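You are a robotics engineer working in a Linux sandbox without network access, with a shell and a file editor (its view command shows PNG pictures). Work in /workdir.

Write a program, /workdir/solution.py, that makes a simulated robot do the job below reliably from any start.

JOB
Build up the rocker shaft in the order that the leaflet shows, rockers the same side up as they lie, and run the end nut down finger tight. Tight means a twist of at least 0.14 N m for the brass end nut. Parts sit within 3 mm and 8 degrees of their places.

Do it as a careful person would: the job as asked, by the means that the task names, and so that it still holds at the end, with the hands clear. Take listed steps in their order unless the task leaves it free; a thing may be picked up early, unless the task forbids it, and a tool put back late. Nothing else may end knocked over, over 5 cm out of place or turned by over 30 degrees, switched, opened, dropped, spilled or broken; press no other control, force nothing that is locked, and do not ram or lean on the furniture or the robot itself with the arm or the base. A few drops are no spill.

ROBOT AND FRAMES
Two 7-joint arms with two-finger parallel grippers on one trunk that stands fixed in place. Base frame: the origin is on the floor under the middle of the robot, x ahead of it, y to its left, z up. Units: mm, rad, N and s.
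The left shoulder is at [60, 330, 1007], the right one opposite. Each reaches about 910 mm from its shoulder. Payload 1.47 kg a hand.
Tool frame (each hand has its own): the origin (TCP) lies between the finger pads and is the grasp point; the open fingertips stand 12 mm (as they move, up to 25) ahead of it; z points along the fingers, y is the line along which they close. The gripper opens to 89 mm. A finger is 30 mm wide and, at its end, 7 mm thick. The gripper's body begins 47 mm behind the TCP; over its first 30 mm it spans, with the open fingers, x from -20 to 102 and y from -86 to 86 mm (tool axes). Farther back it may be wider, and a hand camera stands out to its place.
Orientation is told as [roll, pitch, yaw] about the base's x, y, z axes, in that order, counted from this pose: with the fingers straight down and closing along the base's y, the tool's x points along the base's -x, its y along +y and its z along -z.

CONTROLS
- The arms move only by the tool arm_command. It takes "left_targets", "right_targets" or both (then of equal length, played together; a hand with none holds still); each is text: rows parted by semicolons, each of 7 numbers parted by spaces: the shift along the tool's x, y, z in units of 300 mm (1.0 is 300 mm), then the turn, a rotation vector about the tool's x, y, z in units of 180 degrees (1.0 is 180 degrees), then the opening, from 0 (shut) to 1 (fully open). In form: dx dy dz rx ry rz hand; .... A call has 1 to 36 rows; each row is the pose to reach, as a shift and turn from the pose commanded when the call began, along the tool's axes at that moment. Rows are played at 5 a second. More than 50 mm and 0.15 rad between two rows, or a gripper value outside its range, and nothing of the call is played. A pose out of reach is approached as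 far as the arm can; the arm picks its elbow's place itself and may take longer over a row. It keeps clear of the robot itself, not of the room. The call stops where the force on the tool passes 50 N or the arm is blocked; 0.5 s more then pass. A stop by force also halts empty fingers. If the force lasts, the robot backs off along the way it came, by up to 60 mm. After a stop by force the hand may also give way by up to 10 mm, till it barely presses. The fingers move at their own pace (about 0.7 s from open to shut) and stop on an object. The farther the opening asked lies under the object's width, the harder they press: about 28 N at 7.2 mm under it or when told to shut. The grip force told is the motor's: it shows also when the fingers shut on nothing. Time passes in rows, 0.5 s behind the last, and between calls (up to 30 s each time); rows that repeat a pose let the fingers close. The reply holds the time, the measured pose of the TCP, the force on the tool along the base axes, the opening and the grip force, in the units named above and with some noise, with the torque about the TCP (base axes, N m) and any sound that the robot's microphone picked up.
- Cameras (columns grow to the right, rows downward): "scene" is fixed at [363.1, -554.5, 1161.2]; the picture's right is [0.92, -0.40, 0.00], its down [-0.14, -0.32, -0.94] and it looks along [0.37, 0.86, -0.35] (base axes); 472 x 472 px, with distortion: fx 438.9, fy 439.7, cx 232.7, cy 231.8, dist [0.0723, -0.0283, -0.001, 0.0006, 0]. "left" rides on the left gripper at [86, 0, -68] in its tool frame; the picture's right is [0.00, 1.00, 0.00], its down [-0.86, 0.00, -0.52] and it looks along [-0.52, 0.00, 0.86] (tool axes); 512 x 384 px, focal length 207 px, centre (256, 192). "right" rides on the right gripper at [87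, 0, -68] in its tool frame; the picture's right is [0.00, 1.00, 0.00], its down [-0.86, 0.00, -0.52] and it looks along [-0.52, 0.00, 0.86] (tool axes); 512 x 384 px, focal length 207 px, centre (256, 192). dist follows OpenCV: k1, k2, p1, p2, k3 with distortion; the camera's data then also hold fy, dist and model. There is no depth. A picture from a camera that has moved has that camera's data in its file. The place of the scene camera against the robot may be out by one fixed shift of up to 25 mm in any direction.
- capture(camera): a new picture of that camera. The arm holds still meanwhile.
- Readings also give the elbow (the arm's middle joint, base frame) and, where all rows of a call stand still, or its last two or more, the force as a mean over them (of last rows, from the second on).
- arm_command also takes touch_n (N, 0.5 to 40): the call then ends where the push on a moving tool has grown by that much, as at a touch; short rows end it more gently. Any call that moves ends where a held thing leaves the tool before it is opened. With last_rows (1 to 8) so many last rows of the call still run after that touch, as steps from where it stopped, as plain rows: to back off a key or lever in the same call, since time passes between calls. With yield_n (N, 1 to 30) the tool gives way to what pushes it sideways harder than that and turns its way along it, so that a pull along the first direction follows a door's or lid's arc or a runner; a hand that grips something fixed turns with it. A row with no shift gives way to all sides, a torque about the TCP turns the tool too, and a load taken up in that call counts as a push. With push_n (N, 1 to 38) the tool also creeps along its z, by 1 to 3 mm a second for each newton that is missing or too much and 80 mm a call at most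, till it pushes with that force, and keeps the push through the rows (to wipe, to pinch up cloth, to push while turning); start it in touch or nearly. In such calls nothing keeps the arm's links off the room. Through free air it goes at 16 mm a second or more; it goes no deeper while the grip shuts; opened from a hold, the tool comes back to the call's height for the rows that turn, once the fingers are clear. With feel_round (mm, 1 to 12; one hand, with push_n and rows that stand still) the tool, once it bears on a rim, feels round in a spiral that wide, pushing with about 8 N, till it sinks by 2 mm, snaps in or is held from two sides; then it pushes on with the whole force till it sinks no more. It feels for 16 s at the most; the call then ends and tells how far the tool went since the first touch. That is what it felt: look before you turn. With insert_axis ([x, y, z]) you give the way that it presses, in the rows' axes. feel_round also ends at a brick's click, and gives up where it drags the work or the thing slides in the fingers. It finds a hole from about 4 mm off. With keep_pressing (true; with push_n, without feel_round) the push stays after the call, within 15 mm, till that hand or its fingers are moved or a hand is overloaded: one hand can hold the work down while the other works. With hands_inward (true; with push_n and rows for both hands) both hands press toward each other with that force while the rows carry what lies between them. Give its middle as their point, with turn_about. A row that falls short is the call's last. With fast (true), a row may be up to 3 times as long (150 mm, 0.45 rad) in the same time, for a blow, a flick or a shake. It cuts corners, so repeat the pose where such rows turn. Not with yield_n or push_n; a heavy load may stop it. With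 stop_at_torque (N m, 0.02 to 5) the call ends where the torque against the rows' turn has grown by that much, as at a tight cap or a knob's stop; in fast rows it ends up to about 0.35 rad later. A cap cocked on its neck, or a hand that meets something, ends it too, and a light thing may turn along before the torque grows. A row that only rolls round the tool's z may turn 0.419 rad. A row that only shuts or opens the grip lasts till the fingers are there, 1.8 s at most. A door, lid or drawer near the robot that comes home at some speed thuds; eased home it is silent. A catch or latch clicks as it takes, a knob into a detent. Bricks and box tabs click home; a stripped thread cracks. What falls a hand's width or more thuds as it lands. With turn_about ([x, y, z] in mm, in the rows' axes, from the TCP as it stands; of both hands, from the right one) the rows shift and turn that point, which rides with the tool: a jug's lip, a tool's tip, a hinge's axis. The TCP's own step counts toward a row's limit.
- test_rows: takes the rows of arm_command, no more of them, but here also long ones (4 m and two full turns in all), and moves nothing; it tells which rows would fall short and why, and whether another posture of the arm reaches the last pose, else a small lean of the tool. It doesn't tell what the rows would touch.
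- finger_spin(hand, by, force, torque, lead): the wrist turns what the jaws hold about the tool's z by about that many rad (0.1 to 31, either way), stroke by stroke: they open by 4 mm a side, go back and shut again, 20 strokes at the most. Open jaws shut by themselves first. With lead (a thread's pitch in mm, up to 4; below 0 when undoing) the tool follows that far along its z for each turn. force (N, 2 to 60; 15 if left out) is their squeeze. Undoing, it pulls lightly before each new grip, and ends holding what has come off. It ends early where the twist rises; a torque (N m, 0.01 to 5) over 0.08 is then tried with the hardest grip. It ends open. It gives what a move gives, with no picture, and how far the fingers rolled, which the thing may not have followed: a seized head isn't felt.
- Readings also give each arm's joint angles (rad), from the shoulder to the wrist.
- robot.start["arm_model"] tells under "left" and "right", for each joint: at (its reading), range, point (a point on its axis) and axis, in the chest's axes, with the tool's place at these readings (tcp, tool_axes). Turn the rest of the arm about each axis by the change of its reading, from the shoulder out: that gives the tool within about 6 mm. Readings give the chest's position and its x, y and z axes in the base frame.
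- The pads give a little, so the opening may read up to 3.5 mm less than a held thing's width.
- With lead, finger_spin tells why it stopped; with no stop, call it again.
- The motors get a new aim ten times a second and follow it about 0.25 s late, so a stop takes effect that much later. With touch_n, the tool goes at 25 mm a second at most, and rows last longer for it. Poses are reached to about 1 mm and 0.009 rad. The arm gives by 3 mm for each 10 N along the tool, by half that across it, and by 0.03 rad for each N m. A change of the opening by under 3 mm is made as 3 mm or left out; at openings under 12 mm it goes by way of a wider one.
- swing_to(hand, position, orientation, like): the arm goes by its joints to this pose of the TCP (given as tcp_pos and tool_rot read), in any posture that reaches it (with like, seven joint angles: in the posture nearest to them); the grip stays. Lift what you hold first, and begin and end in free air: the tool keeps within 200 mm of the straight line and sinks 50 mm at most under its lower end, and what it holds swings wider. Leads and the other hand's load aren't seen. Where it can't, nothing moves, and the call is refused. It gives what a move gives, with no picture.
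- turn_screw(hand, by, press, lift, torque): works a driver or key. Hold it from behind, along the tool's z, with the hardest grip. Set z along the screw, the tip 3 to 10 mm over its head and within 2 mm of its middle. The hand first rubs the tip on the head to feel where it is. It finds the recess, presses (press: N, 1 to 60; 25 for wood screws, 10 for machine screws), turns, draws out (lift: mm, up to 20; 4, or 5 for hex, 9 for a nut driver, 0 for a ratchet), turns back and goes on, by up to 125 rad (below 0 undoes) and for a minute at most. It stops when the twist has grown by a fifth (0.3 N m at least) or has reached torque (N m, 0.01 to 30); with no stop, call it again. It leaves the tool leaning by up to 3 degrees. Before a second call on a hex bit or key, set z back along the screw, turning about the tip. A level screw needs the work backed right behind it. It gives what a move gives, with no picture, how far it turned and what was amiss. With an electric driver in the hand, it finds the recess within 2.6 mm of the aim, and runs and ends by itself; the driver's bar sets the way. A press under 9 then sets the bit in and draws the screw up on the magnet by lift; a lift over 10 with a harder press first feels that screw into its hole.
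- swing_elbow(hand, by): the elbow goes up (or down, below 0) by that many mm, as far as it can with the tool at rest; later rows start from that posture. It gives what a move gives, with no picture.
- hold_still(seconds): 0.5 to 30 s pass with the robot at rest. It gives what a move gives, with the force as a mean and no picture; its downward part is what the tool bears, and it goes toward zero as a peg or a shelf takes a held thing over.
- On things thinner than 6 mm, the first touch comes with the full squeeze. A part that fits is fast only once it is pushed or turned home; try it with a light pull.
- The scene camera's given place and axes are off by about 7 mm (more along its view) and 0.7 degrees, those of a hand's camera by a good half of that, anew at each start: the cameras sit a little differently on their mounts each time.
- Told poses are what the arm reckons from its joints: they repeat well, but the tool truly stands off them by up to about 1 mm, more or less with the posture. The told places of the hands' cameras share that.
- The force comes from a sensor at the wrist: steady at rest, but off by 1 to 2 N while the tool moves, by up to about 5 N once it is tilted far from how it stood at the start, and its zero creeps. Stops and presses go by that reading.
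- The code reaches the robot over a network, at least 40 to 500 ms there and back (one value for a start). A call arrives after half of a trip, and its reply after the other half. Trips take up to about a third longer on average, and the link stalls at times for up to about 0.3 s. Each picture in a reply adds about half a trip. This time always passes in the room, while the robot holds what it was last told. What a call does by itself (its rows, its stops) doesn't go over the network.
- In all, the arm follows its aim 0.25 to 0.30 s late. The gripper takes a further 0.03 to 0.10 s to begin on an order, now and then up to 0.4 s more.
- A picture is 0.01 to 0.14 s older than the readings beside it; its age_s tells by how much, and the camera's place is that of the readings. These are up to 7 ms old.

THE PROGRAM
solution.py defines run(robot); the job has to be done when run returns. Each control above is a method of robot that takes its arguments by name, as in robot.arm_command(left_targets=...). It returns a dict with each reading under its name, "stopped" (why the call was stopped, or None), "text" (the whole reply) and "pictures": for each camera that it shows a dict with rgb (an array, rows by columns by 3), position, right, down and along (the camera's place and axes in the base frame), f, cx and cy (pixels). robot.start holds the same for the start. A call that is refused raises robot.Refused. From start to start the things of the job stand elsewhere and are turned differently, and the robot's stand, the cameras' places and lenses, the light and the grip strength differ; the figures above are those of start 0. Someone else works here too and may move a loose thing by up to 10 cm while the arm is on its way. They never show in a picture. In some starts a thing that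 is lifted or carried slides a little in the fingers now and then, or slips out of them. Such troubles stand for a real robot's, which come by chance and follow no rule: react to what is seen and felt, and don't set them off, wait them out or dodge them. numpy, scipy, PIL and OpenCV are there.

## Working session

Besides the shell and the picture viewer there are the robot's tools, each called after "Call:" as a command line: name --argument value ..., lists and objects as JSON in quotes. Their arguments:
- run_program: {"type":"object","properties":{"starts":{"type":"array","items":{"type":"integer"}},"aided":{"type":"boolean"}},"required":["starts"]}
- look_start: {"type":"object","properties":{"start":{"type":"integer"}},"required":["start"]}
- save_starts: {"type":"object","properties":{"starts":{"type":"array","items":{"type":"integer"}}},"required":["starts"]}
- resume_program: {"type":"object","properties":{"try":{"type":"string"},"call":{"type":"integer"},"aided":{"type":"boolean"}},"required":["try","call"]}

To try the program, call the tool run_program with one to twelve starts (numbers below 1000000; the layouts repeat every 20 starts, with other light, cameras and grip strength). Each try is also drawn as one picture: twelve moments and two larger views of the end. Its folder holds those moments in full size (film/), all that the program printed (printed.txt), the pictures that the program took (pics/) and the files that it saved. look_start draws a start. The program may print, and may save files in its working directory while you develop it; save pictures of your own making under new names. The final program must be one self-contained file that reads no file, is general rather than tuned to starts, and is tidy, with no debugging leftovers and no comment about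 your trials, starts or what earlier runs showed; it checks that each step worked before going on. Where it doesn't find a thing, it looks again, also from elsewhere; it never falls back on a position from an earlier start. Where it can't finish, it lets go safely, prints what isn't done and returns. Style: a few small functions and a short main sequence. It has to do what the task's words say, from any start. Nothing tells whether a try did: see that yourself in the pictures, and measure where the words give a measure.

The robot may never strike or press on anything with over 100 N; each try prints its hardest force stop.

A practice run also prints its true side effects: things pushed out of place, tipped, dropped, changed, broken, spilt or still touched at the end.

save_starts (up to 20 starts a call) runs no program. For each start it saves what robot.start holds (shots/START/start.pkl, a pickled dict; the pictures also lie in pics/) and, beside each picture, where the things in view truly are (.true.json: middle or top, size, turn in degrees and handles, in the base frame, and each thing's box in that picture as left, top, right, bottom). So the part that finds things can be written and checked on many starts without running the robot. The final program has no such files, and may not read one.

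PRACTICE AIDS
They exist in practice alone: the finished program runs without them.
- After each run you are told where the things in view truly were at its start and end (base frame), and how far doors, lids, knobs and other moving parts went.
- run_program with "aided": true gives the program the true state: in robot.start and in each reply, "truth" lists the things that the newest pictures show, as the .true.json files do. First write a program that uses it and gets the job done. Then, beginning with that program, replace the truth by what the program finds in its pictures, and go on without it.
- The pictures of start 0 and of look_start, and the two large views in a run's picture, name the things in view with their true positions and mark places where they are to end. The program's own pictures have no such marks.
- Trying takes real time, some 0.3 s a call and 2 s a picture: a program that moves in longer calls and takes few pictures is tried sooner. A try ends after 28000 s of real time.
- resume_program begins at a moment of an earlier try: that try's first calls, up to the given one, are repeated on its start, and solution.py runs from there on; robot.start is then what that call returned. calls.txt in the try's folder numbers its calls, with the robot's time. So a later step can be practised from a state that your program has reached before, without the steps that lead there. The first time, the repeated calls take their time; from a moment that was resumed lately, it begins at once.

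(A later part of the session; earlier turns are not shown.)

View /workdir/v/a.png

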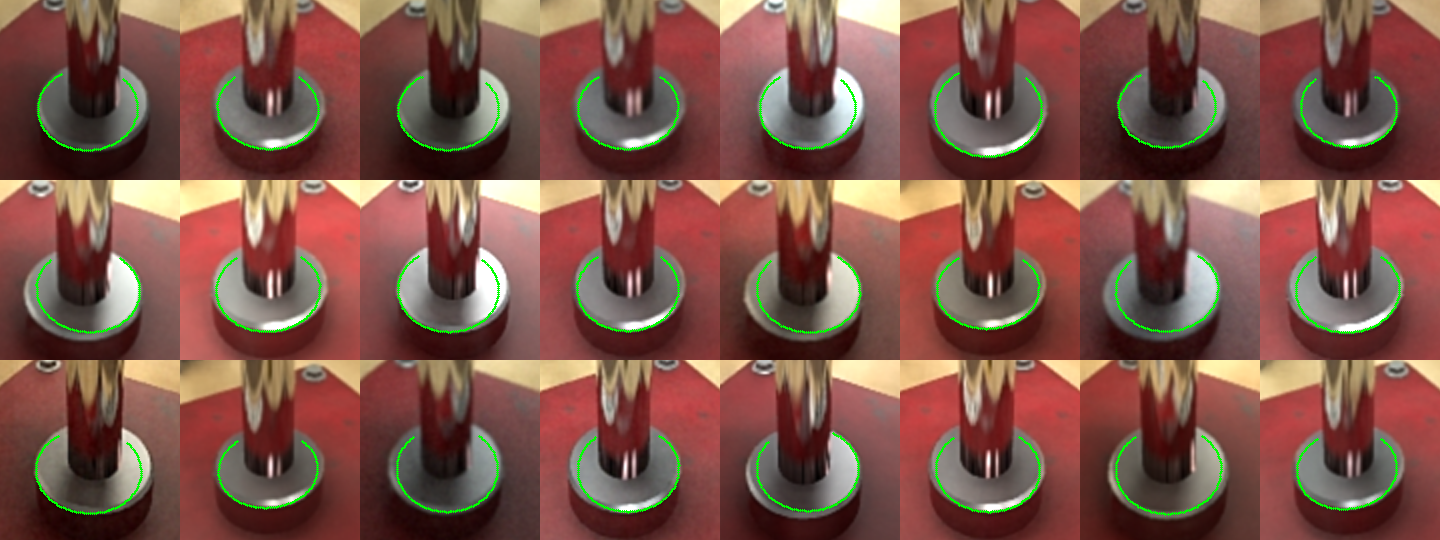

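```bash
cd /workdir; ls; wc -l src/*; cat src/a_head.py src/b_arm.py
```

```text
dev
pics
runs
shots
solution.py
src
src_013
src_017
start0
v
  150 src/a_head.py
  171 src/b_arm.py
  119 src/c2_find.py
  131 src/c_see.py
  222 src/d_plan.py
  369 src/e_steps.py
 1162 total
"""Builds up the rocker shaft and runs its end nut down finger tight.

Each part is found with a hand camera, taken by its hub with the hand leaning so far that
the shaft passes behind the gripper, threaded on by feel and carried down to its seat.
Lengths are in mm, headings in degrees about the base's z axis.
"""
from collections import Counter
from contextlib import suppress
from dataclasses import dataclass, replace
from functools import cached_property, lru_cache
from itertools import product

import cv2
import numpy as np
from scipy.ndimage import gaussian_filter
from scipy.spatial.transform import Rotation

# The leaflet's order, from the foot of the shaft up.
GROUP = ["black rocker", "pedestal", "blue rocker"]
ORDER = GROUP + ["spring"] + GROUP + ["spring"] + GROUP + ["collar", "nut"]

PLATE_TOP, FIRST_SEAT, SHOULDER, SHAFT_TOP = 12.0, 26.0, 254.0, 264.0  # over the board
BOARD_THICKNESS = 12.0
THREAD_PITCH, NUT_TORQUE = 1.5, 0.2
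LEAN = 40.0  # of the hand, from the vertical, while it carries a part down the shaft
HOVER, HEADROOM = 90.0, 10.0  # of the hand over a loose part, of a held part over the shaft
UP = np.array([0.0, 0.0, 1.0])
FINGERS_DOWN = np.diag([-1.0, 1.0, -1.0])


class Trouble(Exception):
    """A step did not work out."""


def spin(heading):
    return Rotation.from_euler("z", heading, degrees=True).as_matrix()


def toward(heading):
    return spin(heading)[:, 0]


def wrap(angle, period=360.0):
    return (angle + period / 2) % period - period / 2


def tool_axes(heading, lean):
    """The fingers point down and, by `lean`, toward `heading`; the camera trails."""
    return Rotation.from_euler("yz", [-lean, heading], degrees=True).as_matrix() @ FINGERS_DOWN


# ---------------------------------------------------------------- the things

def prism(outline, low, high):
    return np.array([[(x, y, z) for x, y in outline] for z in (low, high)], float)


def block(x0, x1, y0, y1, low, high):
    return prism([(x0, y0), (x1, y0), (x1, y1), (x0, y1)], low, high)


def disc(radius, low, high, x=0.0, y=0.0, corners=24):
    angles = np.arange(corners) * 2 * np.pi / corners
    return prism(np.c_[x + radius * np.cos(angles), y + radius * np.sin(angles)], low, high)


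@dataclass(frozen=True)
class Kind:
    """A kind of thing, about its bore, lying as it is to sit when the stand's label faces -x."""
    colours: str
    height: float
    solids: tuple  # convex prisms
    grips: tuple = ()  # heading of the hand, point (x, y) between the fingers, width
    period: float = 360.0  # the turn after which it looks the same; 0 for round things
    shown: tuple = ()  # the prisms that have its colour, where not all do
    match: float = 0.42  # the least score at which it counts as seen


def hub_grips(width, headings):
    return tuple((heading, (0.0, 0.0), width) for heading in headings)


ROCKER_BODY = (
    disc(14, 0, 16),
    prism([(8.5, -11), (-7.5, -12), (2, -35), (7, -35)], 3, 13),
    prism([(7.5, 11), (6, 18), (-5, 18), (-7, 11)], 3, 13),
    block(-5.5, 6.5, 18, 27.5, 4, 12))
ROCKER = Kind(
    "black", 16.0, (*ROCKER_BODY, block(-12, 14.5, 20.5, 25.5, 6, 10), disc(4.3, 3, 13, -1.5, -33.5)),
    hub_grips(28, (-68, 68, -90, 90, -112, 112)) + ((0, (0, -5), 67), (180, (0, -5), 67)),
    shown=ROCKER_BODY, match=0.2)
PEDESTAL_BODY = (
    disc(15, 0, 20),
    prism([(-9, 11.5), (-27, 14.5), (-27, -14.5), (-9, -11.5)], 0, 20),
    block(-34, -27, -27, 27, 0, 20))
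PLATE = prism([(x * a, y * b) for x, y in ((1, 1), (-1, 1), (-1, -1), (1, -1))
               for a, b in ((70, 65), (65, 70))[::x * y]], 0, PLATE_TOP - 1)
BOARD = block(-150, 150, -326, 326, -4, 0)
RAILS = block(-140, 140, 312, 326, 0, 12), block(-140, 140, -326, -312, 0, 12)
KINDS = {
    "black rocker": ROCKER,
    "blue rocker": replace(ROCKER, colours="blue", match=0.42),
    "pedestal": Kind("grey", 20.0, PEDESTAL_BODY,
                     ((-90, (-9.5, 0), 49), (90, (-9.5, 0), 49)) + hub_grips(30, (0, 180, 155, -155)),
                     shown=tuple(solid[1:] for solid in PEDESTAL_BODY)),
    "spring": Kind("brass", 30.0, (disc(12.5, 0, 30),), hub_grips(25, range(-180, 180, 15)), 0,
                   shown=(disc(12.2, 2, 27.5),)),
    "collar": Kind("bronze", 10.0, (disc(15.5, 0, 10),), hub_grips(31, range(-180, 180, 15)), 0),
    "nut": Kind("brass", 12.0, (disc(15, 0, 12, corners=6),), hub_grips(26, range(-180, 180, 60)), 60),
    "stand": Kind("red grey", PLATE_TOP, (PLATE, disc(18, 0, FIRST_SEAT), disc(9, 0, SHAFT_TOP)),
                  period=90, shown=(PLATE,), match=0.22),
    "board": Kind("wood", 0.0, (BOARD, *RAILS), period=180, shown=(BOARD,), match=0.1),
}

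# Colours against the board's: the logs of red over green, of blue over green and of green,
# each with its spread.
COLOURS = {
    "wood": ((0.0, 0.0, -0.1), (0.04, 0.07, 0.45)),
    "bench": ((0.02, 0.13, -0.55), (0.04, 0.05, 0.35)),
    "grey": ((-0.14, 0.30, 0.0), (0.05, 0.08, 0.35)),
    "black": ((-0.08, 0.2, -2.0), (0.14, 0.25, 0.8)),
    "blue": ((-0.38, 0.64, -0.5), (0.12, 0.16, 0.45)),
    "brass": ((0.05, -0.42, -0.45), (0.07, 0.2, 0.6)),
    "bronze": ((0.36, -0.14, -0.65), (0.11, 0.13, 0.5)),
    "red": ((0.5, 0.27, -1.15), (0.18, 0.1, 0.5)),
}


@dataclass(frozen=True, eq=False)
class Thing:
    name: str
    pos: np.ndarray  # the middle of the bore at the thing's underside
    heading: float = 0.0
    score: float = 1.0  # how well it matched the picture

    @property
    def kind(self):
        return KINDS[self.name]

    def at(self, *local):
        return self.pos + spin(self.heading) @ local

    def solids(self, shown=False):
        turn = spin(self.heading).T
        return [self.pos + solid @ turn for solid in shown and self.kind.shown or self.kind.solids]

    def distance(self, other):
        return np.linalg.norm((self.pos - other.pos)[:2])


# ---------------------------------------------------------------- the arms

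class Chain:
    """An arm's kinematics, from the model that the robot gives."""
    REST_PULL = np.array([0.0, 0.0, 1.0, 0.0, 0.5, 0.0, 0.15])  # elbow up, wrist mid-range

    def __init__(self, start, side):
        model, chest = start["arm_model"][side], np.array(start["chest position"])
        self.at = np.array(model["at"])
        self.low, self.high = np.array(model["range"]).T
        self.points = np.array(model["point"]) + chest
        self.axes = np.array(model["axis"])
        self.tcp = np.array(model["tcp"]) + chest
        self.tool = Rotation.from_matrix(np.transpose(model["tool_axes"])).as_matrix()

    def forward(self, joints):
        """The TCP, the tool's axes, and each joint's point and axis."""
        turns = Rotation.from_rotvec(self.axes * (joints - self.at)[:, None]).as_matrix()
        turn, shift, points, axes = np.eye(3), np.zeros(3), [], []
        for point, axis, own in zip(self.points, self.axes, turns):
            points.append(turn @ point + shift)
            axes.append(turn @ axis)
            shift, turn = shift + turn @ (point - own @ point), turn @ own
        return turn @ self.tcp + shift, turn @ self.tool, np.array(points), np.array(axes)

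    def solve(self, pos, tool, joints):
        """Joint angles for a pose, continued from `joints`; None where it is out of reach."""
        for step in range(60):
            at, now, points, axes = self.forward(joints)
            error = np.r_[(pos - at) / 300, Rotation.from_matrix(tool @ now.T).as_rotvec()]
            if step > 25 and np.linalg.norm(error) < 0.002:
                return joints
            jacobian = np.r_[np.cross(axes, at - points).T / 300, axes.T]
            inverse = jacobian.T @ np.linalg.inv(jacobian @ jacobian.T + 3e-4 * np.eye(6))
            change = inverse @ error
            if step < 22:
                change -= 0.4 * (np.eye(7) - inverse @ jacobian) @ (self.REST_PULL * joints)
            change *= 0.35 / max(0.35, np.abs(change).max())
            joints = np.clip(joints + change, self.low + 0.12, self.high - 0.12)
        return None

    def postures(self, pos, tool):
        """The ways to hold a pose, the wrist rolled one way or the other, the easier first."""
        bearing = np.arctan2(*(pos - self.points[0])[1::-1]) * self.axes[0, 2]
        seeds = [np.array([bearing, 0.6, 0, 1.7, 0.5 * way, 0.7, 1.8 * way]) for way in (1, -1)]
        found = [self.solve(pos, tool, seed) for seed in seeds]
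        found = [joints for joints in found if joints is not None and abs(joints[2]) < 1.0]
        return sorted(found, key=lambda joints: self.REST_PULL @ joints ** 2)


class Hand:
    """One arm with its gripper and camera."""
    FULL_OPENING = 89.0

    def __init__(self, robot, side):
        self.robot, self.side = robot, side
        self.outward = 1 if side == "left" else -1
        self.chain = Chain(robot.start, side)
        self.home = self.chain.points[0] + [360, -30 * self.outward, 30]
        self.rest = self.posture(self.home, -40 * self.outward, 30)
        self.read(robot.start)
        self.asked = self.FULL_OPENING
        picture = robot.start["pictures"][side]
        self.mount = self.axes.T @ (picture["position"] - self.pos)  # the camera's place
        self.mount = calibrate(picture, self)
        self.wood = None  # the board's colour, as this camera sees it
        self.grip = None  # how it holds a part, while it does
        self.load = None  # that part, as it lay

    def posture(self, pos, heading, lean):
        return next(iter(self.chain.postures(pos, tool_axes(heading, lean))), None)

    def read(self, reply):
        side = self.side
        self.pos = np.array(reply[f"{side}_tcp_pos"])
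        self.axes = Rotation.from_euler("xyz", reply[f"{side}_tool_rot"]).as_matrix() @ FINGERS_DOWN
        self.joints = np.array(reply[f"{side}_joint angles"])
        self.force = np.array(reply[f"{side}_wrist_force"])
        self.width = reply[f"{side}_width"]
        self.stopped = reply["stopped"]
        self.commanded = self.pos, self.axes
        return reply

    def move(self, pos=None, axes=None, step=30.0, **options):
        """Goes straight to a pose; tells whether it got there."""
        start, frame = self.commanded
        pos, axes = start if pos is None else pos, frame if axes is None else axes
        shift, turn = frame.T @ (pos - start), Rotation.from_matrix(frame.T @ axes).as_rotvec()
        count = int(min(36, max(np.linalg.norm(shift) / step, np.linalg.norm(turn) / 0.12) + 1))
        opening = min(1.0, self.asked / self.FULL_OPENING)
        rows = [[*shift * share / 300, *turn * share / np.pi, opening]
                for share in np.arange(1, count + 1) / count]
        text = "; ".join(" ".join(f"{value:.5f}" for value in row) for row in rows)
        self.read(self.robot.arm_command(**{f"{self.side}_targets": text}, **options))
        return self.arrived(pos, axes)

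    def arrived(self, pos, axes):
        miss = np.linalg.norm(self.pos - pos)
        if not self.stopped and miss < 2:
            self.commanded = pos, axes
        return not self.stopped and miss < 6

    def open(self, width):
        if width != self.asked:
            self.asked = width
            self.move()

    def swing(self, joints, halvings=2):
        """Goes by the joints to a posture, in stages if need be; tells whether it got there."""
        pos, axes = self.chain.forward(joints)[:2]
        angles = Rotation.from_matrix(axes @ FINGERS_DOWN).as_euler("xyz")
        try:
            self.read(self.robot.swing_to(hand=self.side, position=pos.tolist(),
                                          orientation=angles.tolist(), like=joints.tolist()))
        except self.robot.Refused:
            stages = (self.joints + joints) / 2, joints
            return halvings > 0 and all(self.swing(stage, halvings - 1) for stage in stages)
        return self.arrived(pos, axes)

    def feel_down(self, radius):
        """Feels round, pressing straight down, till the held part sinks."""
        self.move(push_n=4, feel_round=radius, insert_axis=(-self.axes[2]).tolist())

    def screw(self, by):
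        """Turns the held nut stroke by stroke; tells how far, and whether it has come up tight."""
        reply = self.read(self.robot.finger_spin(hand=self.side, by=by, force=20, torque=NUT_TORQUE,
                                                 lead=THREAD_PITCH))
        self.asked = self.width
        return reply["fingers rolled"], "rose to the torque asked" in (self.stopped or "")

    def holds(self):
        """Whether the fingers are shut on something thicker than the shaft."""
        return self.grip is not None and self.width > 20

    def holds_true(self):
        """Whether the fingers are as far apart as the part is wide where they are to hold it."""
        return self.grip is not None and abs(self.width - self.grip.width + 0.5) < 2.5

    def check_hold(self):
        if not self.holds_true():
            raise Trouble(f"the {self.load.name} slipped in the fingers")

    def look(self):
        return View(self.robot.capture(camera=self.side)["pictures"][self.side], self)


def fingertip(width):
    """How far the fingertips stand ahead of the TCP at an opening."""
    return np.interp(width, [29, 45, 54, 67, 89], [25.2, 23.8, 22.2, 19.9, 11.7])


def hand_boxes(width):
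    """Boxes round the gripper and its camera in the tool frame, the fingers' first."""
    half, tip = width / 2, fingertip(width)
    boxes = np.array([
        [(-15, 15), (half, half + 7), (tip - 42, tip)],  # finger
        [(-7, 7), (half + 7, half + 12), (tip - 50, tip - 9)],  # its rib
        [(-8, 8), (half, 56 + width / 3), (-65, -30)],  # knuckle
        [(-20, 20), (0, 48), (-80, -47)], [(-38, 38), (0, 50), (-150, -80)],  # body
        [(-54, -38), (0, 15), (-120, -80)], [(-45, 45), (0, 45), (-290, -150)],
        [(76, 95), (0, 14), (-90, -63)], [(95, 108), (0, 14), (-95, -78)],  # camera
    ])
    return [box * [[1], [side], [1]] for box in boxes for side in (1, -1)]


@lru_cache
def hand_points(width):
    """Points all through the gripper and its camera, in the tool frame."""
    ticks = [[np.linspace(a, b, 3 if abs(b - a) < 10 else 7) for a, b in box]
             for box in hand_boxes(width)]
    return np.array([point for box in ticks for point in product(*box)])
```

```bash
cd /workdir; cat src/c_see.py src/c2_find.py
```

```text
# ---------------------------------------------------------------- seeing

class View:
    """A picture of a hand's camera, with the camera's place set right."""

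    def __init__(self, picture, hand):
        self.hand = hand
        self.eye = hand.pos + hand.axes @ hand.mount
        self.axes = np.c_[picture["right"], picture["down"], picture["along"]]
        self.focal, self.centre = picture["f"], np.array([picture["cx"], picture["cy"]]) - 0.5
        self.rgb = gaussian_filter(picture["rgb"].astype(np.float32), (0.6, 0.6, 0))
        self.logs = np.log(self.rgb + 6)
        self.free = np.ones(self.rgb.shape[:2], np.float32)
        self.hide(hand.pos + np.array(list(product(*box))) @ hand.axes.T
                  for box in hand_boxes(hand.width)[:8])

    def project(self, points):
        local = (points - self.eye) @ self.axes
        return self.centre + self.focal * local[..., :2] / np.maximum(local[..., 2:], 1)

    def hide(self, solids):
        for solid in solids:
            hull = cv2.convexHull(self.project(solid.reshape(-1, 3)).round().astype(np.int32))
            cv2.fillConvexPoly(self.free, hull, 0)
            cv2.polylines(self.free, [hull], True, 0, 3)

    def learn_wood(self, middle):
        """Takes the board's colour from round the stand's plate; tells whether that is in sight."""
        pixels = self.project(middle + np.vstack([disc(r, 0, 0, corners=60)[0] for r in (100, 115, 130)]))
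        logs = sample(self.logs, pixels)[sample(self.free, pixels) > 0.9]
        if len(logs) > 40:
            self.hand.wood = np.median(logs, 0)
            self.__dict__.pop("colours", None)
        return len(logs) > 40

    @cached_property
    def colours(self):
        """For the colours of each kind of thing, how surely each pixel has one of them."""
        tint = self.logs - self.hand.wood
        tint[..., ::2] -= tint[..., 1:2]
        odds = {colour: (1 + (((tint[..., [0, 2, 1]] - mean) / spread) ** 2).sum(2) / 4) ** -3
                for colour, (mean, spread) in COLOURS.items()}
        total = sum(odds.values()) + 0.002
        return {kind.colours: np.float32(sum(odds[colour] for colour in kind.colours.split()) / total)
                for kind in KINDS.values()}


def sample(image, pixels):
    flat = pixels.reshape(-1, pixels.shape[-2], 2).astype(np.float32)
    values = cv2.remap(image, flat, None, cv2.INTER_LINEAR)
    return values.reshape(pixels.shape[:-1] + image.shape[2:])


def outline(view, solids):
    """Points on the unhidden outline of some prisms, and the outward ways in the picture."""
    points, ways, hulls = [], [], []
    for solid in solids:
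        corners = solid.reshape(-1, 3)
        hull = corners[cv2.convexHull(view.project(corners).astype(np.float32), returnPoints=False)[:, 0]]
        pixels = view.project(hull)
        sides = np.roll(pixels, -1, 0) - pixels
        lengths = np.linalg.norm(sides, axis=1) + 1e-9
        outward = sides[:, ::-1] * [1, -1] / lengths[:, None]
        along = np.interp(np.arange(0, lengths.sum() - 0.1, max(1.0, lengths.sum() / 150)),
                          np.r_[0, lengths.cumsum()], np.arange(len(hull) + 1))
        side, share = along.astype(int), along[:, None] % 1
        points.append(hull[side] * (1 - share) + np.roll(hull, -1, 0)[side] * share)
        ways.append(outward[side])
        hulls.append((outward, (pixels * outward).sum(1)))
    points, ways = np.vstack(points), np.vstack(ways)
    pixels = view.project(points)
    keep = sample(view.free, pixels) > 0.9
    for outward, offsets in hulls:
        keep &= ((pixels + 0.7 * ways) @ outward.T > offsets).any(1)
    return points[keep], ways[keep]


def colour_step(view, thing, pixels, ways):
    """How much more of the thing's colour there is inside the outline than outside."""
    image = view.colours[thing.kind.colours]
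    return sum(sample(image, pixels - gap * ways) - sample(image, pixels + gap * ways)
               for gap in (1.0, 2.5)) / 2


def edge_step(view, thing, pixels, ways):
    """How sharply the picture changes across the outline."""
    change = sample(view.rgb, pixels - 0.7 * ways) - sample(view.rgb, pixels + 0.7 * ways)
    return np.sqrt(np.linalg.norm(change, axis=-1) + 2)


def settle(views, thing, measure, steps, rounds):
    """Shifts and turns a thing by ever smaller steps to where its outline fits the views best."""
    steps = np.array(steps, float) * [1, 1, 1, thing.kind.period > 0]
    grid = np.array(list(product(*[(0, -1, 1, -2, 2) if step else (0,) for step in steps])))
    for moves in (grid * steps / 2 ** halvings for halvings in range(rounds)):
        turns = Rotation.from_euler("z", moves[:, 3:], degrees=True).as_matrix().transpose(0, 2, 1)
        scores = np.zeros(len(moves))
        for view in views:
            points, ways = outline(view, thing.solids(shown=True))
            if len(points) > 12:
                moved = (points - thing.pos) @ turns + thing.pos + moves[:, None, :3]
                scores += measure(view, thing, view.project(moved), ways).mean(1) / len(views)
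        best = moves[scores.argmax()]
        thing = Thing(thing.name, thing.pos + best[:3], thing.heading + best[3], scores.max())
    return thing


def calibrate(picture, hand):
    """The camera's true place on the hand, from the edges of the open fingers."""
    half = hand.width / 2
    edges = [((-14.53, half, -18), (-14.53, half, 7), (-1, -1, 0)),  # two ends and the way out
             ((-11, half, 11.75), (11, half, 11.75), (0, -1, 1)),
             ((16.43, half + 6.35, -3), (16.43, half + 6.35, 8), (1, 1, 0))]
    view, points, ways = View(picture, hand), [], []
    for edge in np.array([np.multiply(edge, (1, side, 1)) for edge in edges for side in (1, -1)]):
        line = hand.pos + np.linspace(edge[0], edge[1], 12) @ hand.axes.T
        ends = view.project(np.array([line[0], line[-1], line[0] + hand.axes @ edge[2]]))
        way = (ends[1] - ends[0])[::-1] * [1, -1]
        points.append(line)
        ways += [way * np.sign(way @ (ends[2] - ends[0])) / np.linalg.norm(way)] * len(line)
    points, ways, grey = np.vstack(points), np.array(ways), view.rgb.mean(2)
    dark = np.median(sample(grey, view.project(points) - 7 * ways))
    shift = np.zeros(3)
    for reach, step, gap, ceiling in ((10, 1, 1.5, dark + 35), (4, 0.3, 0.8, 255), (4, 0.08, 0.8, 255)):
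        shifts = shift + step * np.array(list(product(range(-reach, reach + 1), repeat=3)))
        pixels, image = view.project(points - (shifts @ hand.axes.T)[:, None]), np.minimum(grey, ceiling)
        rise = sample(image, pixels + gap * ways) - sample(image, pixels - gap * ways)
        shift = shifts[np.sqrt(np.maximum(rise, 0) + 4).sum(1).argmax()]
    return hand.mount + shift


def best_fit(views, guesses, steps=(2, 2, 0, 4)):
    """The guess that fits the thing's colour best, set onto the edges in the views."""
    rough = max((settle(views, guess, colour_step, steps, 3) for guess in guesses),
                key=lambda thing: thing.score)
    fine = settle(views, rough, edge_step, np.multiply(steps, 0.4), 4)
    return settle(views, fine, colour_step, (0, 0, 0, 0), 1)


@lru_cache
def templates(name, cell):
    """For each heading, weights that are high on a thing's footprint and low round it."""
    found = {}
    for heading in range(0, int(KINDS[name].period) or 1, 15):
        mask = np.zeros((57, 57), np.uint8)
        for solid in Thing(name, np.zeros(3), heading).solids(shown=True):
            cv2.fillConvexPoly(mask, np.round(solid[0, :, :2] / cell + 28).astype(np.int32), 1)
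        ring = cv2.dilate(mask, np.ones((9, 9))) - cv2.dilate(mask, np.ones((3, 3)))
        cv2.circle(mask, (28, 28), 7 // cell, 0, -1)
        found[heading] = np.float32(mask / mask.sum() - ring / ring.sum())
    return found


def grid_round(middle, reach, cell):
    ticks = np.arange(-reach, reach + 1, cell)
    return middle + np.dstack(np.meshgrid(ticks, ticks, 0.0))


def search(view, name, spots, count=1, allowed=True):
    """Things of a kind on a square grid of spots, from the likeliest few places."""
    kind, cell = KINDS[name], spots[0, 1, 0] - spots[0, 0, 0]
    pixels = view.project(spots + (kind.shown or kind.solids)[0][..., 2].mean() * UP)
    colour, weights = sample(view.colours[kind.colours], pixels), templates(name, round(cell))
    scores = np.array([cv2.filter2D(colour, -1, image) for image in weights.values()])
    best, found = scores.max(0) * sample(view.free, pixels) * allowed, []
    while len(found) < count and best.max() > 0.15:
        row, column = np.unravel_index(best.argmax(), best.shape)
        cv2.circle(best, (int(column), int(row)), 11, 0, -1)
        heading = list(weights)[scores[:, row, column].argmax()]
        guesses = [Thing(name, spots[row, column], heading + turn) for turn in {0, kind.period / 2}]
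        found.append(best_fit([view], guesses, (cell, cell, 0, 4)))
    return [thing for thing in found if thing.score > kind.match]


def red_patches(view):
    """The ways from the camera to the larger red patches in its picture."""
    red = (view.logs[..., 0] - view.logs[..., 1:].max(2) > 0.42) & (view.free > 0)
    red = cv2.morphologyEx(red.astype(np.uint8), cv2.MORPH_CLOSE, np.ones((7, 7)))
    stats, middles = cv2.connectedComponentsWithStats(red)[2:]
    rays = [view.axes @ np.r_[middle - view.centre, view.focal]
            for middle in middles[1:][stats[1:, cv2.CC_STAT_AREA] > 150]]
    return [ray / np.linalg.norm(ray) for ray in rays]


def find_stand(views):
    """The stand, from its red plate in two pictures; the label on the plate tells its heading."""
    def label_brightness(stand):
        label = np.array([stand.at(x, y, PLATE_TOP) for x in (-58, -52) for y in range(-30, 31, 5)])
        return sum(sample(view.logs, view.project(label)).mean() for view in views)

    stands = []
    for rays in product(*map(red_patches, views)):
        ranges = np.linalg.lstsq(np.c_[rays[0], -rays[1]], views[1].eye - views[0].eye, rcond=None)[0]
        a, b = (view.eye + ray * length for view, ray, length in zip(views, rays, ranges))
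        if np.linalg.norm(a - b) < 30 and 150 < min(ranges) and max(ranges) < 1100:
            if all(view.learn_wood(a) for view in views):
                guesses = [Thing("stand", (a + b) / 2 + rise * UP, heading)
                           for rise in (-8, 0, 8) for heading in range(0, 90, 15)]
                stands.append(best_fit(views, guesses, (4, 4, 4, 4)))
    stand = max(stands, key=lambda thing: thing.score, default=None)
    if stand and stand.score > stand.kind.match and all(view.learn_wood(stand.pos) for view in views):
        return max((replace(stand, heading=wrap(stand.heading + turn)) for turn in (0, 90, 180, 270)),
                   key=label_brightness)
    return None


def find_board(views, stand):
    """The board under the stand, its x axis pointing away from the robot."""
    boards = [board for view in views for board in search(view, "board", grid_round(stand.pos, 600, 15))]
    if not boards:
        return None
    rough = max(boards, key=lambda board: board.score)
    board = best_fit(views, [replace(rough, pos=rough.at(0, y, 0)) for y in range(-72, 73, 24)], (4, 4, 0, 0.5))
    return replace(board, heading=wrap(board.heading, 180))


def find_parts(view, bench):
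    """The loose parts on and round the board."""
    view.hide(bench.stand.solids()[1:] + [solid for part in bench.stack() for solid in part.solids()])
    spots = bench.ground(grid_round(bench.board.pos, 440, 2))
    ahead = (spots - bench.board.pos) @ toward(bench.board.heading)
    return [part for name in sorted(set(ORDER))
            for part in search(view, name, spots, 8, (ahead > -225) & (ahead < 190))]


def locate(view, part):
    """A part as a close view shows it; None if it is not where it was, or is something else."""
    def merit(fit):
        return fit.score * settle([view], fit, edge_step, (0, 0, 0, 0), 1).score

    names = [name for name in KINDS if KINDS[name].colours == part.kind.colours]
    spots = grid_round(part.pos, 10, 10).reshape(-1, 3)
    best = max((best_fit([view], [Thing(name, spot, part.heading + turn) for spot in spots])
                for name in names for turn in {0, KINDS[name].period / 2}), key=merit)
    if best.name != part.name or best.score < part.kind.match or best.distance(part) > 10:
        return None
    turn = wrap(best.heading - part.heading, part.kind.period) if part.kind.period else 0.0
    return replace(best, heading=part.heading + turn)


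def read_seat(view, bench, seat, within=60):
    """The part as it sits at this seat on the shaft, turned by so much at most; None if it is not there."""
    rest = bench.stand.pos[2] + SHAFT_TOP - seat.pos[2]
    if rest > seat.kind.height:
        view.hide([seat.pos + disc(9, seat.kind.height, rest)])
    turns = range(-within, within + 1, 15) if seat.kind.period else [0]
    part = best_fit([view], [replace(seat, heading=seat.heading + turn) for turn in turns], (1.5, 1.5, 0, 4))
    return part if part.score > 0.8 * seat.kind.match else None
```

```bash
cd /workdir; cat src/d_plan.py
```

```text
# ---------------------------------------------------------------- planning

class Relief:
    """How high things stand over each spot of the bench, with a margin that is wider for tall ones."""
    SPAN = 700

    def __init__(self, board, things, margin):
        self.corner = board.pos[:2] - self.SPAN
        leaflet = board.pos + block(190, 600, -600, 600, 0, 270) @ spin(board.heading).T
        solids = [leaflet] + [solid for thing in [board, *things] for solid in thing.solids()]
        tops = np.full((2 * self.SPAN,) * 2, board.pos[2] - BOARD_THICKNESS, np.float32)
        for solid in sorted(solids, key=lambda solid: solid[1, 0, 2]):
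            cells = np.round(solid[1, :, :2] - self.corner).astype(np.int32)
            cv2.fillConvexPoly(tops, cells, float(solid[1, 0, 2]))
        narrow, wide = (cv2.getStructuringElement(cv2.MORPH_ELLIPSE, (2 * by + 1,) * 2)
                        for by in (margin, margin + 5))
        tall = np.where(tops > board.pos[2] + 35, tops, tops.min())
        self.tops = np.maximum(cv2.dilate(tops, narrow), cv2.dilate(tall, wide))

    def under(self, points):
        cells = np.clip(np.round(points[..., :2] - self.corner), 0, 2 * self.SPAN - 1).astype(int)
        return self.tops[cells[..., 1], cells[..., 0]]

    def clearance(self, points):
        """How far the points stay above everything, at the least."""
        return (points[:, 2] - self.under(points)).min()


class Bench:
    """What is known of the work: the stand, its board, the parts on the shaft and the loose ones."""

    def __init__(self, hands, stand, board):
        self.hands, self.stand, self.board = hands, stand, board
        self.fitted, self.seen = [], []
        self.aims = {}  # for a hand and its lean: where it sees the shaft, from the stand's middle

    def seat(self, name, index=None):
        """Where a part is to sit; by default on top of those that are fitted."""
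        level = FIRST_SEAT + sum(KINDS[below].height for below in self.fitted[:index])
        return Thing(name, self.stand.at(0, 0, SHOULDER if name == "nut" else level), self.stand.heading)

    def loose(self, name=None):
        """The parts that were seen lying about, no more of a kind than are still to be fitted."""
        left, parts = Counter(ORDER) - Counter(self.fitted), []
        for part in sorted(self.seen, key=lambda part: -part.score):
            if left[part.name] > 0 and all(part.distance(other) > 22 for other in parts):
                left[part.name] -= 1
                parts.append(part)
        return sorted((part for part in parts if name in (None, part.name)), key=lambda part: part.pos[0])

    def forget(self, part):
        self.seen = [other for other in self.seen if other.distance(part) > 22]

    def over_shaft(self, seat):
        return replace(seat, pos=np.r_[seat.pos[:2], self.stand.pos[2] + SHAFT_TOP + HEADROOM])

    def stack(self):
        return [self.seat(name, index) for index, name in enumerate(self.fitted)]

    def relief(self, without=None, margin=2):
        others = [part for part in self.loose() if part is not without]
        return Relief(self.board, [self.stand, *self.stack(), *others], margin)

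    def ground(self, spots):
        """The spots, set down on the bench, the board or the stand's plate."""
        tops = np.minimum(Relief(self.board, [self.stand], 0).under(spots), self.stand.pos[2] + PLATE_TOP)
        return np.concatenate([spots[..., :2], tops[..., None]], -1)

    def side_of(self, thing):
        """The hand on whose side of the stand a thing lies."""
        return self.hands[int((thing.pos - self.stand.pos) @ toward(self.board.heading + 90) < 0)]


def arm_points(hand, joints, width):
    """Points on the outside of the hand and the forearm in a posture."""
    pos, axes, points, _ = hand.chain.forward(joints)
    spine = np.vstack([np.linspace(points[3], points[4], 25), np.linspace(points[4], points[6], 8)])
    ring = disc(55, -50, 0, corners=20)[0] * [[[1, 1, 0.4]], [[0.6, 0.6, 1]]]
    forearm = (spine[:, None] + ring.reshape(-1, 3)).reshape(-1, 3)
    return np.vstack([pos + hand_points(round(width)) @ axes.T, forearm])


@dataclass(frozen=True)
class Grip:
    """How a hand holds a part."""
    hand: Hand
    heading: float  # of the hand, less that of the part
    point: tuple
    width: float
    lean: float
    play: float = 14.0  # between the open fingers and the part
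    slack: tuple = (0.0, 0.0)  # how far ahead of its best place and above it the hand closes
    carries: bool = True  # onto the shaft, rather than only to a better place

    def pose(self, part):
        """The TCP and the tool's axes, the fingers ending just over the part's underside."""
        heading, lean = part.heading + self.heading, np.radians(self.lean)
        over = fingertip(self.width) * np.cos(lean) + 15 * np.sin(lean) + 1.5 + self.slack[1]
        ahead = 7.0 * self.lean / LEAN - self.slack[0]
        return part.at(*self.point, over) - ahead * toward(heading), tool_axes(heading, self.lean)

    def awkwardness(self, part):
        return abs(wrap(part.heading + self.heading + 55 * self.hand.outward))

    def hover(self, part, relief, like):
        """The posture from which the hand comes down round the part; None where it cannot."""
        pos, axes = self.pose(part)
        for width in (self.width + self.play, self.width):
            if relief.clearance(pos + hand_points(width) @ axes.T) < 0.5:
                return None
        for joints in sorted(self.hand.chain.postures(pos, axes), key=lambda it: abs(it - like).max()):
            if relief.clearance(arm_points(self.hand, joints, self.width)) > -1:
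                above = self.hand.chain.solve(pos + HOVER * UP, axes, joints)
                if above is not None:
                    return above
        return None


def grips(bench, part, leans, plays=(14, 8)):
    """The ways to hold a part, the easier first."""
    found = [Grip(hand, *grip, lean, play) for hand in bench.hands for grip in part.kind.grips
             for lean in leans for play in plays]
    return sorted(found, key=lambda grip: (grip.hand is not bench.side_of(part), -grip.play,
                                           grip.awkwardness(part)))


def gate_to(bench, grip, seat):
    """The posture beside the shaft's end from which a grip gets to a seat; None if there is none."""
    chain = grip.hand.chain
    pos, axes = grip.pose(bench.over_shaft(seat))
    back = (chain.points[0] - pos if grip.lean == 0 else -axes[:, 2]) * [1, 1, 0]
    for joints in chain.postures(pos, axes):
        gate = chain.solve(pos + 110 * back / np.linalg.norm(back), axes, joints)
        if gate is not None and chain.solve(*grip.pose(seat), joints) is not None:
            return gate
    return None


def seat_for(bench, grip, name):
    """The next seat, turned to suit the hand where the part is round; None if it is out of reach."""
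    seats = [bench.seat(name)]
    if KINDS[name].period < 360:
        seats = [replace(seats[0], heading=-grip.hand.outward * way - grip.heading) for way in (60, 30, 120)]
    return next((seat for seat in seats if gate_to(bench, grip, seat) is not None), None)


def carrying_grip(bench, part, relief):
    """A grip that takes the part from where it lies onto the shaft, and its posture over the part."""
    for grip in grips(bench, part, [0 if part.name == "nut" else LEAN]):
        if not grip.point[1] and grip.hover(part, relief, grip.hand.rest) is not None:
            seat = seat_for(bench, grip, part.name)
            if seat:
                return grip, grip.hover(part, relief, gate_to(bench, grip, seat))
    return None


def free_place(bench, grip, part, like):
    """A clear place to which a grip can bring a part, and its posture there; None if there is none."""
    relief, roomy = bench.relief(part), bench.relief(part, margin=25)
    spots = [bench.board.at(x, y, 0) for x in (-105, -70, -35) for y in range(-270, 271, 30)]
    spots.sort(key=lambda spot: np.linalg.norm(spot - part.pos))
    for turn, spot in product((0, 30, -30, 60, -60, 90, -90), spots):
        place = Thing(part.name, spot, bench.stand.heading + turn)
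        if roomy.clearance(np.vstack([solid[0] for solid in place.solids()])) > -1:
            hover = grip.hover(place, relief, like)
            if hover is not None and carrying_grip(bench, place, relief):
                return place, hover
    return None


def shifting_grip(bench, part, relief):
    """A grip that can move a part from an awkward place to a better one, and its posture over it."""
    for slack in ((0, 0), (-4, 0), (0, 5), (-8, 0), (-4, 5), (0, 10)):
        for grip in grips(bench, part, (20, 0, LEAN)):
            grip = replace(grip, slack=slack, carries=False)
            hover = grip.hover(part, relief, grip.hand.rest)
            if hover is not None and free_place(bench, grip, part, hover):
                return grip, hover
    return None


def choose(bench, name):
    """A loose part of this kind, a grip for it and the posture over it."""
    for planner, part in product((carrying_grip, shifting_grip), bench.loose(name)):
        if plan := planner(bench, part, bench.relief(part)):
            return part, *plan
    raise Trouble(f"no {name} was found within reach")


def travel(bench, hand, goal):
    """Swings the arm to a posture, by a detour nearer the robot where something is in the way."""
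    def clear(a, b):
        for joints in np.linspace(a, b, 30):
            points = arm_points(hand, joints, hand.width)
            if hand.grip:
                points = np.vstack([points, hand.chain.forward(joints)[0] + disc(38, -32, 0)[0]])
            if relief.clearance(points) < 5:
                return False
        return True

    def detours(joints):
        pos, axes = hand.chain.forward(joints)[:2]
        found = [hand.chain.solve(np.array([pos[0] - by, pos[1], bench.stand.pos[2] + 305]), axes, joints)
                 for by in ((0, 80, 170) if hand.grip else (40, 200))]
        if not hand.grip:
            found.append(np.r_[hand.rest[:4], joints[4:]])
        return [[]] + [[way] for way in found if way is not None and abs(way[2]) < 1.0]

    def length(route):
        return np.linalg.norm(np.diff([hand.joints] + route, axis=0), axis=1).sum() + len(route)

    if goal is None:
        raise Trouble(f"the {hand.side} arm cannot reach far enough")
    routes = sorted((out + back + [goal] for out in detours(hand.joints) for back in detours(goal)), key=length)
    for margin in (15, 2):
        relief = bench.relief(margin=margin)
        for route in routes:
            if all(map(clear, [hand.joints] + route, route)) and all(map(hand.swing, route)):
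                return
    raise Trouble(f"the {hand.side} arm found no free way")
```

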